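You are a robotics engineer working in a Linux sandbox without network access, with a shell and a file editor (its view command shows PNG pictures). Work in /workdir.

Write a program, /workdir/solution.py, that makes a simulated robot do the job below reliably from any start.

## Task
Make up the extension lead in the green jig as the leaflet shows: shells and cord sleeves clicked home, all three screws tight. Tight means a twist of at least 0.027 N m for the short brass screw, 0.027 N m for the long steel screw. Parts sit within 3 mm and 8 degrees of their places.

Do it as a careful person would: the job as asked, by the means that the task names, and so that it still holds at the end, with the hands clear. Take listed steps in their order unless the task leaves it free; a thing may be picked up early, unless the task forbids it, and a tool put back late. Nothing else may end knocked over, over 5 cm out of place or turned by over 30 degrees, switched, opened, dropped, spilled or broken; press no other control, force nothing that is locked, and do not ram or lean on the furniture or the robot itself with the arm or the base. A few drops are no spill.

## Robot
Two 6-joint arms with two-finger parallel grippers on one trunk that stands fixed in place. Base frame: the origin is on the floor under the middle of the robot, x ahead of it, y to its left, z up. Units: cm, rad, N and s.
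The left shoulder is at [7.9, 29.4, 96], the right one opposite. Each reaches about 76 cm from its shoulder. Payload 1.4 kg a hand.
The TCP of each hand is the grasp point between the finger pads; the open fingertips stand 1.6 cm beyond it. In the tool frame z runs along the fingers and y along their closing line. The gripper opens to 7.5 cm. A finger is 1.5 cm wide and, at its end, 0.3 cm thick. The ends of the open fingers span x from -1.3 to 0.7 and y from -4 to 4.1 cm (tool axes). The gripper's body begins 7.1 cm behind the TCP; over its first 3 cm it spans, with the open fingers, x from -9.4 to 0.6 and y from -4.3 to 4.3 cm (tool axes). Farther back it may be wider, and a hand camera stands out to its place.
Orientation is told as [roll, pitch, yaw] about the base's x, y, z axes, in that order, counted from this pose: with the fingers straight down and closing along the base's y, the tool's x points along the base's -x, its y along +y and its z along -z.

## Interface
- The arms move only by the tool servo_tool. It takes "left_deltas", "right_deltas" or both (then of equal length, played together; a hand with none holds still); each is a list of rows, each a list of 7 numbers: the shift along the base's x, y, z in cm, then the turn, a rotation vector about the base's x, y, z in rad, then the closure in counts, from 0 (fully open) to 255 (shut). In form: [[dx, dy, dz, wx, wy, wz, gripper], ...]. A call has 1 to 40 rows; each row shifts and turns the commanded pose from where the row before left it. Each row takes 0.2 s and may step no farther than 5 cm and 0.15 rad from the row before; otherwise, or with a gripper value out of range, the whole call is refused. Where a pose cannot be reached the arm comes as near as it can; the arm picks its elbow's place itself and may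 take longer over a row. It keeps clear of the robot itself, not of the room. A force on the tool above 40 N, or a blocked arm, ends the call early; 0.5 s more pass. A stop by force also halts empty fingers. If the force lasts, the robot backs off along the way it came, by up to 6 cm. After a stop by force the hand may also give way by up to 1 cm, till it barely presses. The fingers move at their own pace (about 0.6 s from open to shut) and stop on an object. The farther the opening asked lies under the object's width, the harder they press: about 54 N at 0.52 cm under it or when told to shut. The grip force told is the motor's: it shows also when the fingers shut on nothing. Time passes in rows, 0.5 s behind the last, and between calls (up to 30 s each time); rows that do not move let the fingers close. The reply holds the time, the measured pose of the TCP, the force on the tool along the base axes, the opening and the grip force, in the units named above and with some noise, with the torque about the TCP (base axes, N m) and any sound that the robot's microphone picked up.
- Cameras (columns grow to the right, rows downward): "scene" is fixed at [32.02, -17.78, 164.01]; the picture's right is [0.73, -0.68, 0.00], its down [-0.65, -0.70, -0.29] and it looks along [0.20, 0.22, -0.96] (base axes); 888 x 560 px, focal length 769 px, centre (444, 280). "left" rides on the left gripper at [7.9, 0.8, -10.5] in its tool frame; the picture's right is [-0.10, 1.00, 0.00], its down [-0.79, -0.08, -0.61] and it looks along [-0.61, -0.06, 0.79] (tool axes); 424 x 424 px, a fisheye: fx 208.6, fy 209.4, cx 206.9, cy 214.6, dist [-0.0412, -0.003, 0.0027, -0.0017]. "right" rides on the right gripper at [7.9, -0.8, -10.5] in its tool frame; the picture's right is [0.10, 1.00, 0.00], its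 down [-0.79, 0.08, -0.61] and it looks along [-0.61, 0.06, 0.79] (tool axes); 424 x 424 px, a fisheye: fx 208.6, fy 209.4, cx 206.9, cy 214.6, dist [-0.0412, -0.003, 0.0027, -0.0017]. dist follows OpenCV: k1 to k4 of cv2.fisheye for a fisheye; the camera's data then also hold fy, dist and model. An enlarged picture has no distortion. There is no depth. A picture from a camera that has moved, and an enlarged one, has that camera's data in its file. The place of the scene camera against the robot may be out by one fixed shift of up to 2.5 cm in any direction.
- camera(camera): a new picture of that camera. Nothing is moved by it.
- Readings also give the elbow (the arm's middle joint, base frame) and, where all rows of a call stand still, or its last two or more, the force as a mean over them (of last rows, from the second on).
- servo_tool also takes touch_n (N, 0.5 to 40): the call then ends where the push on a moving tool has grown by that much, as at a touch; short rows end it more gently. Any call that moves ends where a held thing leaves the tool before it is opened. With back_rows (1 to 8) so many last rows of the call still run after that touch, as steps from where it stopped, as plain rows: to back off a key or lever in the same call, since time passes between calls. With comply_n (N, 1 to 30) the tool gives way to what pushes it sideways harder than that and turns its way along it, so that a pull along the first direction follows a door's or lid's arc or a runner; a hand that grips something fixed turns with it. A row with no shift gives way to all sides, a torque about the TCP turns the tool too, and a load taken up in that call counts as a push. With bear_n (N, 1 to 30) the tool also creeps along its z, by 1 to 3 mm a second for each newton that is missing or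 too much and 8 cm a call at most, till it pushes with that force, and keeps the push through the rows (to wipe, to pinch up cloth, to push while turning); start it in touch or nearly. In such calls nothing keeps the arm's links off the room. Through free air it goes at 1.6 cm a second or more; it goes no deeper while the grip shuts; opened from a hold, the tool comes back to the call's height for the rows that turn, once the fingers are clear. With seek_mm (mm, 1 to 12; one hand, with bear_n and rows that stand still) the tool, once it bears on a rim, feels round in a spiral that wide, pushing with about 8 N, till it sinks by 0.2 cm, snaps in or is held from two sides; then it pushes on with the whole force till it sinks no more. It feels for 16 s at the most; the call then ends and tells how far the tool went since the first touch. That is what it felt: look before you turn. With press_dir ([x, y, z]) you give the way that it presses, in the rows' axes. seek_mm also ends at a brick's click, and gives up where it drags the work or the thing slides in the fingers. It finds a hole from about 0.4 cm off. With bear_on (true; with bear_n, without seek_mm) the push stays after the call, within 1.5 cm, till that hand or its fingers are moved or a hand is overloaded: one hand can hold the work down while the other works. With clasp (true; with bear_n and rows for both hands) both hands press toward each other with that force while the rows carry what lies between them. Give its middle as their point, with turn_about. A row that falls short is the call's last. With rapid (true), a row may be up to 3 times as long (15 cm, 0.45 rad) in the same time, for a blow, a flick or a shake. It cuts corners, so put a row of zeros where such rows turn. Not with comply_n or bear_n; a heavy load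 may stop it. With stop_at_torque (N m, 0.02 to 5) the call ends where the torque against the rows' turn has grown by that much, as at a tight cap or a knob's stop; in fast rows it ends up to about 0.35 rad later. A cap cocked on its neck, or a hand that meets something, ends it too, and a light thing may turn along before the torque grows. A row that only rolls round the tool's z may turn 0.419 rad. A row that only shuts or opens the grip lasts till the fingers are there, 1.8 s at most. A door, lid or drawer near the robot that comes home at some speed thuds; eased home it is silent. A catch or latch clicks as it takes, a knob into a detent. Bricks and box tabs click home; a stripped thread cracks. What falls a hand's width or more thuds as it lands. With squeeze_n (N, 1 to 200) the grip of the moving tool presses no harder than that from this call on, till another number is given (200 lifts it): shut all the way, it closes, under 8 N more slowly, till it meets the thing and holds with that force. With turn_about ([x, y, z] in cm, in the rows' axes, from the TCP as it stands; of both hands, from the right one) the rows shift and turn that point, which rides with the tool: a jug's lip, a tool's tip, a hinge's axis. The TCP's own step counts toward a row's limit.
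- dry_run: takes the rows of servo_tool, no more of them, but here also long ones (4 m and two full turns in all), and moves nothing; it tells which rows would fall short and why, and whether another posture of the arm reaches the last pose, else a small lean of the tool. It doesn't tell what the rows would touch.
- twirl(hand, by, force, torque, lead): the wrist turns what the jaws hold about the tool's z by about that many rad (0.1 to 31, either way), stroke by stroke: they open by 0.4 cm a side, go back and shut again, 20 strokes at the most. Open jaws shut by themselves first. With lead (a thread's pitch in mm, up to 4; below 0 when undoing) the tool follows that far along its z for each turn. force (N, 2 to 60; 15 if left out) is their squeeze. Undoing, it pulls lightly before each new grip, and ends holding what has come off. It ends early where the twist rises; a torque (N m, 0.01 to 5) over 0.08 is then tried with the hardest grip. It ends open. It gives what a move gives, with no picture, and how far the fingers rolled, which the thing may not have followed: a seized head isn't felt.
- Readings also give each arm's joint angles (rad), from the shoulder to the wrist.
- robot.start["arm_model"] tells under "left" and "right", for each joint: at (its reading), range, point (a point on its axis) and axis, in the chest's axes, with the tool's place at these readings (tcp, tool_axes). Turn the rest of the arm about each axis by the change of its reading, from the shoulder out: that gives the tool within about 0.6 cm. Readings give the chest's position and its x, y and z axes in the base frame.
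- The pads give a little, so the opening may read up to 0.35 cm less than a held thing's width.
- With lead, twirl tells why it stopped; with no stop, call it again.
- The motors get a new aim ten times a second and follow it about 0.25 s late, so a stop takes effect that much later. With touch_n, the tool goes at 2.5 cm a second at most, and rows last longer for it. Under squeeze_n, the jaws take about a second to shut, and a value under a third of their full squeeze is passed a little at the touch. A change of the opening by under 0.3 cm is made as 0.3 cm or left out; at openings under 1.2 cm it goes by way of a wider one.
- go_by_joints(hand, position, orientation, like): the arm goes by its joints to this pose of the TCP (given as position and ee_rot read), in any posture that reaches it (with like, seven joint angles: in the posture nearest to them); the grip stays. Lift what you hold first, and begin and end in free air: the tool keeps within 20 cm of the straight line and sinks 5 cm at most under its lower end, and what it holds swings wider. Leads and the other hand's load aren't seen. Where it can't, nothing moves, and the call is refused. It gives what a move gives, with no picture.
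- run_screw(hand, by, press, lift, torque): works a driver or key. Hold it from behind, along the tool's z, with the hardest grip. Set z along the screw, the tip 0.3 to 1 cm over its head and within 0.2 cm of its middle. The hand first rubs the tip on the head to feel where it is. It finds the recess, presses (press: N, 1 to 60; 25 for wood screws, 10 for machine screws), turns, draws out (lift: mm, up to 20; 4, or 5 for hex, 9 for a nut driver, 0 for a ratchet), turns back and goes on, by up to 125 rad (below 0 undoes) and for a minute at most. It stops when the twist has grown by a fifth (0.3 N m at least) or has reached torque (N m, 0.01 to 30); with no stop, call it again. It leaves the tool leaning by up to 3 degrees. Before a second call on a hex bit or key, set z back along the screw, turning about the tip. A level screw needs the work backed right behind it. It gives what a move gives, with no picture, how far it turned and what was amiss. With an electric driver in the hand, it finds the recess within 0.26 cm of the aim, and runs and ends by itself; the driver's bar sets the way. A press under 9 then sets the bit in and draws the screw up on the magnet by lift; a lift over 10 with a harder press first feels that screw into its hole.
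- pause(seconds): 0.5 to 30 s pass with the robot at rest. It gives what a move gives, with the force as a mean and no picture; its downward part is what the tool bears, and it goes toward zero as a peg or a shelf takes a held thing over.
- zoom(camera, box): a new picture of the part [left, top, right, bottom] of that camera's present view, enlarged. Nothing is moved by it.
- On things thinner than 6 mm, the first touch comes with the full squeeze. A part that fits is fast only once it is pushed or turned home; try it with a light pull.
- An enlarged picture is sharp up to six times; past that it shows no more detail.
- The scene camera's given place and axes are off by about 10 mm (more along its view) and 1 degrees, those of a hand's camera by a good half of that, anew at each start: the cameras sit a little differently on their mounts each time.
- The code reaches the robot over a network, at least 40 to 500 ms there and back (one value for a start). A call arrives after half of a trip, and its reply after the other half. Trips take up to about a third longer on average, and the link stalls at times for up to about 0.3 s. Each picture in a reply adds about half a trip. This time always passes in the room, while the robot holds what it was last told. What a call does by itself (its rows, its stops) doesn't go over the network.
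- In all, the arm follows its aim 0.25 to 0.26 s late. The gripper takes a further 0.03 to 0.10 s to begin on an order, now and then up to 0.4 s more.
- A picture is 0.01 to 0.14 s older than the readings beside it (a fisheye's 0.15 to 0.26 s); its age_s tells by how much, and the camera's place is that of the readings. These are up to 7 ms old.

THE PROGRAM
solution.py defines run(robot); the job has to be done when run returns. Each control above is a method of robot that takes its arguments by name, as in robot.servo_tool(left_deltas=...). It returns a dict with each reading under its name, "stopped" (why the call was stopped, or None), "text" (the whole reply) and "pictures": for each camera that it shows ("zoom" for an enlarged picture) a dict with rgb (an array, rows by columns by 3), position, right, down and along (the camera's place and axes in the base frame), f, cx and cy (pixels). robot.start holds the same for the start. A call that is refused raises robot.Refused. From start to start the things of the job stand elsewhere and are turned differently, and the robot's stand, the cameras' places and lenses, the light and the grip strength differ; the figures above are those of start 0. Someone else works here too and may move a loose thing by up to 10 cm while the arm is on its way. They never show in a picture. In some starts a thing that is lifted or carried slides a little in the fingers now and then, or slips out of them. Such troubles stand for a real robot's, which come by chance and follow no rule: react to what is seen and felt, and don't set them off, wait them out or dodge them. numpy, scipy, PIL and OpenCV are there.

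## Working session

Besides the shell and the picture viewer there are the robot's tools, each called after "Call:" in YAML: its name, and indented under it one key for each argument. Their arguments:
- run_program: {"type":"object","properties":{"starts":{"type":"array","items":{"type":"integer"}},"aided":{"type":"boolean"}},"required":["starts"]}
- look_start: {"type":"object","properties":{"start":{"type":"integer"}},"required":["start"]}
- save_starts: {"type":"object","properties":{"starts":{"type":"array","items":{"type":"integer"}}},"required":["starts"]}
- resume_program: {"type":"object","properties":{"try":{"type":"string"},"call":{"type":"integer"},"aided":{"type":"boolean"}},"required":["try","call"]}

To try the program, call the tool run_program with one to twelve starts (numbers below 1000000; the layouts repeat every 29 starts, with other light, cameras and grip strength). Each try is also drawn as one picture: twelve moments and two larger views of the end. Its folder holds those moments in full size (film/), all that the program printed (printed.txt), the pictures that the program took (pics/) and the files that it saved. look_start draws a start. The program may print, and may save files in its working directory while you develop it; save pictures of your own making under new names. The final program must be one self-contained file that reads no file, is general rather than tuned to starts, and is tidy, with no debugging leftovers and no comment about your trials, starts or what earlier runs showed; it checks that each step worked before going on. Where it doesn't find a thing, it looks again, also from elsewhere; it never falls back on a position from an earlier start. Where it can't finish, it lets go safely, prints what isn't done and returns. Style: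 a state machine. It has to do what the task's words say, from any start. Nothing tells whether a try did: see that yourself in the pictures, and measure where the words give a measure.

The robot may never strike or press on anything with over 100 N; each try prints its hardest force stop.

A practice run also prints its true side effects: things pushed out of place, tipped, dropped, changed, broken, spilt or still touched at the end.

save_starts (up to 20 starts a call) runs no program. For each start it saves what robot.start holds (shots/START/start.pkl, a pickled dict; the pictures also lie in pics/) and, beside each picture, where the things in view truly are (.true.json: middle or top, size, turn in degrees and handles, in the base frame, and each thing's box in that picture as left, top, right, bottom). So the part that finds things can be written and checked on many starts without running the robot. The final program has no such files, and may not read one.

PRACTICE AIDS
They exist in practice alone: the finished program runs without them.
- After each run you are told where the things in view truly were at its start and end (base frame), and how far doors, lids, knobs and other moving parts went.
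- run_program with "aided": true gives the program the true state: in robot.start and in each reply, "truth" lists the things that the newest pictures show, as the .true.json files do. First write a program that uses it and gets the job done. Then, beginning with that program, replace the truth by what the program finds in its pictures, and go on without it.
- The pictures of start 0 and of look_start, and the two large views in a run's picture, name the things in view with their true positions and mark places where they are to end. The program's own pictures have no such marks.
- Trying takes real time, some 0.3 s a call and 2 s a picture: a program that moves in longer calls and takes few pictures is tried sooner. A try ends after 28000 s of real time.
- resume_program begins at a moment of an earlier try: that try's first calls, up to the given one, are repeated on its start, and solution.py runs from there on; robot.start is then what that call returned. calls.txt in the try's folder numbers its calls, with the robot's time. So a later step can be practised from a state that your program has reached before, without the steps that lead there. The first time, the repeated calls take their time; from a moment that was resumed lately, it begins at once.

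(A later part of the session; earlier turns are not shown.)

```bash
cd /workdir; wc -l src/*.py *.py; cat solution.py
```

```text
   232 src/arm.py
   319 src/cell.py
    78 src/detect.py
   417 src/fit.py
    89 src/grips.py
    39 src/hand.py
   184 src/handling.py
   135 src/kin.py
   170 src/parts.py
   125 src/passing.py
   158 src/plan.py
    68 src/search.py
     7 a2.py
     8 a3.py
    12 an.py
     8 big.py
    18 cal1.py
    27 cal2.py
    13 cal3.py
    24 dbg.py
    80 dev.py
    47 exp.py
    44 hm.py
    44 mock.py
    13 mont.py
    43 olddbg.py
   235 oldfit.py
    75 pfit.py
    20 plot.py
   101 pm.py
    19 reg1.py
    30 reg2.py
    20 reg3.py
    29 reg4.py
    16 reg5.py
    26 replay.py
    10 show.py
    23 solution.py
    26 study.py
    16 t1.py
     4 t2.py
    23 t3.py
    20 t4.py
    10 t5.py
     3 t6.py
     9 v1.py
    12 v2.py
    10 v3.py
    19 v4.py
    14 v5.py
    12 v6.py
  3184 total
import sys; sys.path.insert(0,'/workdir')
from exp import *
def run(robot):
    cell=resume(robot,'037_start0','screw'); L,R=cell.arms['left'],cell.arms['right']
    s=cell.P['s1']; s.T=shift(0.9,0,1.37); s.doubt((.02,.02,.05,.01,.01,.01),anew=True)
    d=cell.P['screwdriver']; d.doubt((.05,.05,.03,.02,.02,.01))
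    def passing(give):
        def judge(take):
            m=cell.meeting(d,L,give,take,.3); return m and (m.cost,m)
        return cheapest([(0,Grip(S@WORKING_GRIP.T,2.06)) for S in spins(12)],judge)
    def judge(g):
        h=cell.hold(L,d,d.world,g); return h and (g.cost+h.cost+passing(g)[0],h)
    opts=[Grip(S@g.T,g.width,g.cost) for g in GRIPS['screwdriver'] for S in spins(18)]
    c,h=cheapest([(g.cost+strain(L,d.world@g.T,raised(d.world@g.T,6)),g) for g in opts],judge); log(c,gdesc(h))
    R.grip(OPEN); cell.pick(d,h,25,5.5); give=Grip(inv(d.T),2.06); log('in hand',tw(inv(h.grip.T)@give.T))
    c,m=passing(give); log(c,tw(m.P),tw(m.grip.T))
    cell.hand_over(L,give,m,200); snap(cell,d.middle)
    save(cell,'driver0')
    cell.inspect(R); log('in hand',tw(inv(m.grip.T)@inv(d.T)))
    for k in range(3):
        R.follow([R.q+(0,0,0,0,0,-.5*np.sign(R.q[5]) if k==0 else last)]) if 0 else None
    L.picture(d.world[:3,3],1)
    save(cell,'driver')
```

```bash
cd /workdir; cat src/arm.py src/hand.py src/grips.py; grep -n "^def \|^class \|^[A-Z_]* = " src/kin.py
```

```text
from hand import *

# ---------------------------------------------------------------- one arm

STIFFNESS = np.array([80.0, 80.0, 80.0, 11.0, 11.0, 11.0])
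JOINT_OFFSET = np.radians([1.0, 1.0, 1.0, 2.0, 2.3, 3.0])
TOOL_OFFSET = np.array([0.15, 0.15, 0.15, 0.006, 0.006, 0.0])
JOINT_SLOP = np.radians([0.09, 0.07, 0.09, 0.14, 0.14, 0.18])
PARKED = np.array([0.0, 0.0, 1.9, 1.0, 0.0, 0.0])
FISHEYE_F, FISHEYE_K1 = 209.0, -0.043


class Stuck(Exception):
    """A step could not be done as it was meant."""


def between(A, B, t):
    return pose(rot(t * rotvec(B[:3, :3] @ A[:3, :3].T)) @ A[:3, :3], A[:3, 3] + t * (B[:3, 3] - A[:3, 3]))


def raised(T, z):
    return shift(0, 0, z) @ T


class Arm:
    """Keeps the command, the readings and a filter's estimate of where the hand truly is.

    The filter's state is the place of the arm's base on the board, that of the hand on the wrist,
    a fixed offset of each joint, and a slop of each joint that is forgotten as the arm moves.
    """

    def __init__(self, robot, side):
        self.robot, self.side = robot, side
        self.command = self.read = read_pose(side, robot.start)
        self.q = inverse(side, self.read)
        picture = robot.start["pictures"][side]
        self.told_mount = inv(self.read) @ camera_pose(picture)
        self.lens = (picture["f"], np.array([picture["cx"], picture["cy"]]))
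        self.base, self.tool, self.errors = np.eye(4), np.eye(4), np.zeros(12)
        self.P = np.diag(np.r_[np.zeros(6), TOOL_OFFSET, JOINT_OFFSET, JOINT_SLOP] ** 2)
        self.hand = Body(self.read, palm(side))
        self.camera = Body(self.told_mount, None, self.hand)
        self.housing = Body(np.eye(4), CAMERA_HOUSING, self.camera)
        self.fingers = [Body(np.eye(4), FINGERS[sign], self.hand) for sign in (1, -1)]
        self.opening, self.squeeze, self.held = OPEN, None, None
        self.take(robot.start)

    @property
    def bodies(self):
        return [self.hand, self.housing] + self.fingers

    @property
    def T(self):
        return self.hand.T

    def solids(self, T, opening=None, loaded=False):
        """The hand's solids, and with it its load's, each with its pose if the hand is at T."""
        half = (self.width if opening is None else opening) / 2
        found = [(T @ shift(0, sign * half, 0), FINGERS[sign]) for sign in (1, -1)]
        found += [(T, self.hand.solid), (T @ self.camera.T, CAMERA_HOUSING)]
        return found + ([(T @ self.held.T, self.held.solid)] if loaded and self.held is not None else [])

    # ---- estimate

    def take(self, reply):
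        self.width, self.grip_force = reply[self.side + "_grip_width"], reply[self.side + "_grip_force"]
        force = reply.get(self.side + "_mean force", reply[self.side + "_ft_force"])
        self.force = self.base[:3, :3] @ force
        self.torque = self.base[:3, :3] @ reply[self.side + "_torque"]
        for body, sign in zip(self.fingers, (1, -1)):
            body.T = shift(0, sign * self.width / 2, 0)
        self.moved_to(read_pose(self.side, reply))

    def moved_to(self, read):
        q = inverse(self.side, read)
        q = self.q if q is None else q
        step = np.abs(q - self.q)
        kept = np.r_[np.ones(18), np.exp(-step.max() / 0.25 - 0.15 * np.minimum(step / 0.004, 1))]
        self.errors[6:] *= kept[18:]
        self.P = self.P * np.outer(kept, kept) + np.diag(np.r_[np.zeros(18), JOINT_SLOP ** 2 * (1 - kept[18:] ** 2)])
        self.read, self.q = read, q
        self.predict()

    def predict(self):
        q = self.q + self.errors[:6] + self.errors[6:]
        T = forward(self.side, q) @ self.tool
        joints = adjoint(pose(T[:3, :3].T)) @ jacobian(self.side, q, T[:3, 3])
        self.rates = np.hstack([adjoint(inv(T)), np.eye(6), joints, joints])
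        self.hand.T = self.predicted = self.base @ T
        self.hand.cov = self.predicted_cov = self.rates @ self.P @ self.rates.T + 1e-9 * np.eye(6)

    def learn(self):
        """Take over into the filter what a fit has made of the hand's pose."""
        gain = self.P @ self.rates.T @ np.linalg.inv(self.predicted_cov)
        fitted = self.hand.T
        self.P = self.P - gain @ (self.predicted_cov - self.hand.cov) @ gain.T
        for _ in range(2):
            change = gain @ twist(inv(self.predicted) @ fitted)
            self.base, self.tool = self.base @ motion(change[:6]), self.tool @ motion(change[6:12])
            self.errors = self.errors + change[12:]
            self.predict()

    def loosen(self):
        """Allow for more slop in the joints, in a posture unlike those that the filter has learnt from."""
        self.P[18:, 18:] += np.diag(4 * JOINT_SLOP) ** 2
        self.predict()

    def move_fingers(self, change):
        """The fingers lie by this change (tool axes) from where the camera was thought to have them."""
        self.tool, self.camera.T = self.tool @ change, inv(change) @ self.camera.T
        self.predict()

    def joints_for(self, T):
        """The joint readings at which the hand would be at T, or None."""
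        q = inverse(self.side, inv(self.base) @ T @ inv(self.tool))
        return None if q is None else q - self.errors[:6] - self.errors[6:]

    def pose_at(self, q):
        return self.base @ forward(self.side, q + self.errors[:6] + self.errors[6:]) @ self.tool

    # ---- pictures

    def picture(self, point, radius):
        """An enlarged picture of a ball of that radius round the point."""
        p = apply(inv(self.camera.world), point)
        off = np.arctan2(np.hypot(p[0], p[1]), p[2])
        f, centre = self.lens
        middle = centre + f * off * (1 + FISHEYE_K1 * off ** 2) * p[:2] / max(np.hypot(p[0], p[1]), 1e-6)
        half = int(np.clip(f * np.arctan(radius / np.linalg.norm(p)), 35, 150))
        u, v = (int(c) for c in np.clip(middle, 25 + half, 399 - half))
        picture = self.robot.zoom(camera=self.side, box=[u - half, v - half, u + half, v + half])["pictures"]["zoom"]
        self.moved_to(camera_pose(picture) @ inv(self.told_mount))
        lens = Body(np.eye(4), None, self.camera).doubt((0.01, 0.01, 0.005 * np.linalg.norm(p), 0.001, 0.001, 0.001))
        return Shot(picture, lens)

    def links(self, q):
        """Points along the middle of the arm, from the elbow to the palm, in the robot's own frame."""
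        T, points, _ = chain(self.side, q)
        knots = [points[2], points[3], points[4], apply(T, (-TCP_OFFSET, 0, -9))]
        return np.vstack([np.linspace(a, b, 5) for a, b in zip(knots[:-1], knots[1:])])

    # ---- motion

    def row(self, T):
        """The row that takes the command to T, as nearly as its rounded numbers can."""
        step = np.round(T[:3, 3] - self.command[:3, 3], 2)
        turn = np.round(rotvec(T[:3, :3] @ self.command[:3, :3].T), 3)
        self.command = pose(rot(turn) @ self.command[:3, :3], self.command[:3, 3] + step)
        return [float(v) for v in (*step, *turn, 255 * (1 - self.opening / OPEN))]

    def send(self, commands, **options):
        """Play commanded poses (base frame), one a row; None stands still. Tells why it was stopped, if it was."""
        if self.squeeze is not None:
            options["squeeze_n"], self.squeeze = self.squeeze, None
        for k in range(0, len(commands), 40):
            rows = [self.row(self.command if T is None else T) for T in commands[k:k + 40]]
            self.reply = self.robot.servo_tool(**{self.side + "_deltas": rows}, **options)
            self.take(self.reply)
            if self.reply["stopped"]:
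                self.command = self.read
                return self.reply["stopped"]
        return None

    def follow(self, postures, speed=1.0):
        """Go through joint postures, easing in and out."""
        start = inverse(self.side, self.command)
        knots = np.array([self.q if start is None else start] + list(postures))
        fine = np.vstack([np.linspace(a, b, 12, endpoint=False) for a, b in zip(knots[:-1], knots[1:])] + [knots[-1:]])
        poses = [forward(self.side, q) for q in fine]
        steps = [twist(inv(A) @ B) for A, B in zip(poses[:-1], poses[1:])]
        elbow = np.abs(np.diff(fine[:, 2])) / np.clip(0.2 * (fine[1:, 2] - FORE_BEND), 0.03, 0.16)
        cost = np.r_[0, np.cumsum([max(np.linalg.norm(s[:3]) / 2.6, np.linalg.norm(s[3:]) / 0.105, e, 1e-6) for s, e in zip(steps, elbow)])]
        count = int(cost[-1] / speed) + 4
        pace = np.minimum(np.minimum(np.arange(count) + 1, count - np.arange(count)), 3)
        times = np.cumsum(pace) / pace.sum() * cost[-1]
        path = np.array([np.interp(times, cost, column) for column in fine.T]).T
        return self.send([forward(self.side, q) for q in path] + [None] * 2)

    def glide(self, change, step=0.25, rest=1, **options):
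        """Move the command in a straight line by a change of pose told on the board."""
        end = inv(self.base) @ change @ self.base @ self.command
        s = twist(inv(self.command) @ end)
        count = int(max(np.linalg.norm(s[:3]) / step, np.linalg.norm(s[3:]) / min(0.1, step / 8))) + 1
        return self.send([between(self.command, end, (k + 1) / count) for k in range(count)] + [None] * rest, **options)

    def miss(self, T, point):
        """How far the hand's point (tool axes) and its turn are from where the pose T has them."""
        return apply(T, point) - apply(self.T, point), rotvec(T[:3, :3] @ self.T[:3, :3].T)

    def nudge(self, offset, turn=(0, 0, 0), point=(0, 0, TIP_Z), **options):
        pivot = apply(self.T, point)
        return self.glide(pose(rot(turn), pivot + offset) @ pose(None, -pivot), **options)

    def settle(self, T, point=(0, 0, TIP_Z), within=(0.04, 0.04, 0.08), angle=0.012, tries=8):
        """Correct by the readings till the point is that near (board axes) to where T has it."""
        for k in range(tries + 1):
            offset, turn = self.miss(T, point)
            if (np.abs(offset) < within).all() and np.linalg.norm(turn) < angle:
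                return True
            if k < tries:
                gain = 0.9 if np.linalg.norm(offset) > 0.25 else 0.65
                self.nudge(gain * offset, 0.7 * turn, point, step=0.3)
        return False

    def lower(self, T, point=(0, 0, TIP_Z), within=0.07, step=0.3):
        """Go down to T in short steps, keeping the point over its place; tells how far above it the hand stays."""
        idle = 0.0
        for _ in range(24):
            offset, turn = self.miss(T, point)
            if offset[2] > -0.06 or idle > 1.3:
                break
            sink = min(0.03 - offset[2] + 0.5 * idle, step) * np.clip(2.2 - np.linalg.norm(offset[:2]) / within, 0.15, 1)
            self.nudge(np.r_[0.65 * offset[:2], -sink], 0.6 * turn, point, step=0.2)
            sunk = self.miss(T, point)[0][2] - offset[2]
            idle = max(0, idle + sink - 2 * max(sunk, 0))
        return -self.miss(T, point)[0][2]

    def grip(self, opening, squeeze=None):
        self.opening, self.squeeze = float(np.clip(opening, 0, OPEN)), squeeze
        self.send([None] * 2)

    def give(self, force, point):
        """By how much each soft joint has to be led on for the hand's point to press with that force (board axes)."""
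        J = jacobian(self.side, self.q, apply(self.read, point))[:3]
        return J.T @ (self.base[:3, :3].T @ force) / 100 / STIFFNESS

    def lead(self, change, count=8, rest=1, **options):
        """Move the command evenly by a change of the joint angles."""
        start = inverse(self.side, self.command)
        start = self.q if start is None else start
        path = [forward(self.side, start + change * (k + 1) / count) for k in range(count)]
        return self.send(path + [None] * rest, **options)
from parts import *

# ---------------------------------------------------------------- the hand, in tool axes

TIP_Z, EDGE_X, OPEN = 1.6, 0.7, 7.5


def finger_pieces():
    """The finger on the +y side, with the inner face of its tip at y = 0."""
    def section(z, back, outer):
        inner = 0.046 * (TIP_Z - z)
        return [(EDGE_X, inner + 0.05, z), (EDGE_X - 0.05, inner, z), (EDGE_X, outer - 0.05, z), (EDGE_X - 0.05, outer, z),
                (back, inner, z), (back, outer * (1 if z > 0 else 0.85), z)]
    end = [(x, y, TIP_Z) for x in (0.54, -0.45) for y in (0.025, 0.277)]
    levels = [section(*s) for s in ((1.46, -0.6, 0.327), (-1.16, -3.05, 0.79), (-3.1, -4.68, 1.6), (-4.6, -6.85, 2.23), (-5.9, -9.6, 2.4))]
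    return [np.array(end + levels[0] + levels[1])] + [np.array(a + b) for a, b in zip(levels[1:-1], levels[2:])]


def finger(sign):
    pieces = [p * (1, sign, 1) for p in finger_pieces()]
    solid = Solid(pieces[:2], 0.12, plain=pieces[2:] + [box(-9.6, 0.8, 0, sign * 2.4, -7.1, -5.3)])
    solid.sharp[:], solid.halo = False, 0.04
    return solid


def palm(side):
    y = 0.8 * SIDES[side]
    return Solid([], plain=[box(-9.6, 0.8, -4.3, 4.3, -9.0, -6.2), lathe([(-26, 3.0), (-9, 3.0)], -TCP_OFFSET, 0, 8),
                            box(-9.4, -7, -1.5, 1.5, -11, -9), box(-2, 8.5, y - 0.5, y + 0.5, -12.7, -11.7)])


def camera_mount(side):
    s = SIDES[side]
    return camera_pose(dict(position=(7.9, 0.8 * s, -10.5), right=(-0.1 * s, 1, 0), down=(-0.79, -0.08 * s, -0.61),
                            along=(-0.61, -0.06 * s, 0.79)))


FINGERS = {sign: finger(sign) for sign in (1, -1)}
CAMERA_HOUSING = Solid([], plain=[box(-1.2, 1.2, -1.2, 1.2, -2.6, -0.2)])
from arm import *

# ---------------------------------------------------------------- ways to hold each part

FINGER_OUTLINE = np.array([(EDGE_X, -1.0), (EDGE_X, 1.46), (0.54, TIP_Z), (-0.45, TIP_Z), (-0.95, 1.08)])
PITCHES, STEEP = np.radians([0, -12, 12, -24, 24, -34, 34]), np.radians([-24, -32, -40, -46])


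class Grip:
    """The hand's pose on a part, the part's width there, and how awkward the grip is."""

    def __init__(self, T, width, cost=0.0):
        self.T, self.width, self.cost = T, width, cost


def pad_point(pitch, depth):
    """The middle of the finger's pad (tool axes) at that height over the finger's lowest corner."""
    down, side = np.array([-np.sin(pitch), np.cos(pitch)]), np.array([np.cos(pitch), np.sin(pitch)])
    rim = np.vstack([np.linspace(a, b, 40) for a, b in zip(FINGER_OUTLINE[:-1], FINGER_OUTLINE[1:])])
    level = (rim @ down).max() - depth
    under = rim[rim @ down >= level] @ side
    x, z = level * down + (under.min() + under.max()) / 2 * side
    return np.array([x, 0, z])


def pinches(middles, half, across, downs, depth, cost=0.0, pitches=PITCHES, rolls=(0,), flips=(1, -1)):
    """Grips on a block-shaped place of a part; the fingers reach that deep past the face they come in by."""
    axes = {"x": np.eye(3)[0], "y": np.eye(3)[1], "z": np.eye(3)[2]}
    width = 2 * np.dot(half, axes[across])
    for middle, name, flip, roll, pitch in product(middles, downs.split(), flips, np.radians(rolls), pitches):
        y, z = flip * axes[across], axes[name[1]] * (1 if name[0] == "+" else -1)
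        reach = max(depth, 0.3 + width / 2 * abs(np.sin(roll))) if roll else depth
        point = middle + z * (0.55 * reach - abs(np.dot(half, z)))
        R = np.c_[np.cross(y, z), y, z] @ rx(roll) @ ry(pitch)
        yield Grip(pose(R, point - R @ pad_point(pitch, 0.45 * reach)), width, cost + 1.5 * (pitch - 0.1) ** 2 + 9 * abs(roll))


def shell_grips(xs, half, depth):
    middles = [(x, 0, half[2]) for x in xs]
    return [*pinches(middles, half, "y", "-z", depth, rolls=(0, -4, 4, -8, 8, -13, 13)), *pinches(middles, half, "y", "+z", depth, 0.5),
            *pinches(middles, half, "z", "-y +y", 0.9, 0.5)]


def screw_grips(length):
    head, half, wide = [(0, 0, -0.13)], (0.27, 0.27, 0.13), np.radians([0, -12, 12, -24, 24, -36, 34, -48])
    return [*pinches(head, half, "y", "-z", 0.42, 0, wide, flips=(1,)), *pinches([(0, 0, -0.17)], half, "y", "-x", 0.46, 0, np.radians([-36, -42])),
            *pinches([(0, 0, 0.35 - length)], (0.145, 0.145, 0.4), "y", "-x", 0.26), *pinches(head, half, "y", "-x", 0.46, 0.5)]


def driver_grips():
    """On the lower end of the handle, from the side."""
    grips = []
    for height, flip, slant in product((8.4, 9.2), (1, -1), np.radians([25, 40, 55, 70, 85])):
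        R = ry(-slant) @ DOWN @ rz(np.pi * (flip < 0))
        grips.append(Grip(pose(R, (0, 0, height) - R @ (-0.3, 0, 0.6)), 2.06, 0.5 * (slant - 1) ** 2))
    return grips


def prong_grips():
    pin, block = [(-0.35, 0, 0.15), (-0.6, 0, 0.15)], [(1.0, 0, 0.0)]
    return [*pinches(pin, (0.6, 0.2, 0.2), "y", "-z +z", 0.34), *pinches(block, (0.35, 0.25, 0.35), "y", "-z +z", 0.52, 0.3),
            *pinches(block, (0.35, 0.25, 0.35), "z", "-y +y", 0.38, 0.3)]


def rail_grips():
    clips, half = [(x, 0, 0.0) for x in (0, -2.8, 2.8)], (0.4, 0.21, 0.555)
    grips = [*pinches(clips, half, "y", "-z +z", 0.4), *pinches(clips, half, "z", "-y +y", 0.33)]
    for grip in grips:
        grip.cost += 0.15 * abs(grip.T[0, 3])
    return grips


def sleeve_grips():
    half = (0.6, 0.44, 0.45)
    return [*pinches([(0.9, 0, 0), (1.25, 0, 0)], half, "y", "-z", 0.62), *pinches([(1.25, 0, 0)], half, "y", "+z", 0.62, 0.5),
            *pinches([(1.25, 0, 0)], half, "z", "-y +y", 0.62, 0.5)]


GRIPS = {
    "cream lower shell": [*shell_grips((0, -2.4, 2.4), (0.6, 1.83, 0.45), 0.62),
                          *pinches([(x, 0, 0.45) for x in BLOCK_SCREWS], (0.38, 0.38, 0.45), "x", "-z", 0.5, 0.5, STEEP)],
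    "cream upper shell": shell_grips((0, -2.4, 2.4), (0.6, 1.85, 0.565), 0.75),
    "white lower shell": [*shell_grips((-0.55, -0.25), (0.6, 1.37, 0.34), 0.48),
                          *pinches([(PLUG_SCREW, 0, 0.34)], (0.38, 0.38, 0.34), "x", "-z", 0.38, 0.5, STEEP)],
    "white upper shell": shell_grips((-0.55, -0.25), (0.6, 1.37, 0.34), 0.5),
    "black sleeve": sleeve_grips(), "white sleeve": sleeve_grips(), "prong": prong_grips(), "rail": rail_grips(),
    "steel screw": screw_grips(1.8), "brass screw": screw_grips(1.4), "screwdriver": driver_grips(),
}
WORKING_GRIP = Grip(pose(DOWN, (0, 0, 13.4) - DOWN @ (-TCP_OFFSET, 0, -5.5)), 2.06)
10:def rot(v):
20:def rotvec(R):
24:def rx(a):
28:def ry(a):
32:def rz(a):
36:def pose(R=None, p=(0, 0, 0)):
44:def shift(x, y, z):
48:def inv(T):
52:def apply(T, points):
56:def unit(v):
61:def wrap(a, period=2 * np.pi):
67:DOWN = np.diag([-1.0, 1.0, -1.0])
68:SIDES = {"left": 1.0, "right": -1.0}
71:Q_LOW = np.array([-2.5, -1.5, 0.27, -1.536, -1.536, -2.059])
72:Q_HIGH = np.array([2.5, 2.05, 3.05, 1.536, 1.536, 2.059])
75:def chain(side, q):
92:def forward(side, q):
96:def jacobian(side, q, at=None):
103:def inverse(side, T):
123:def slack(q):
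128:def read_joints(side, reply):
133:def read_pose(side, reply):
```

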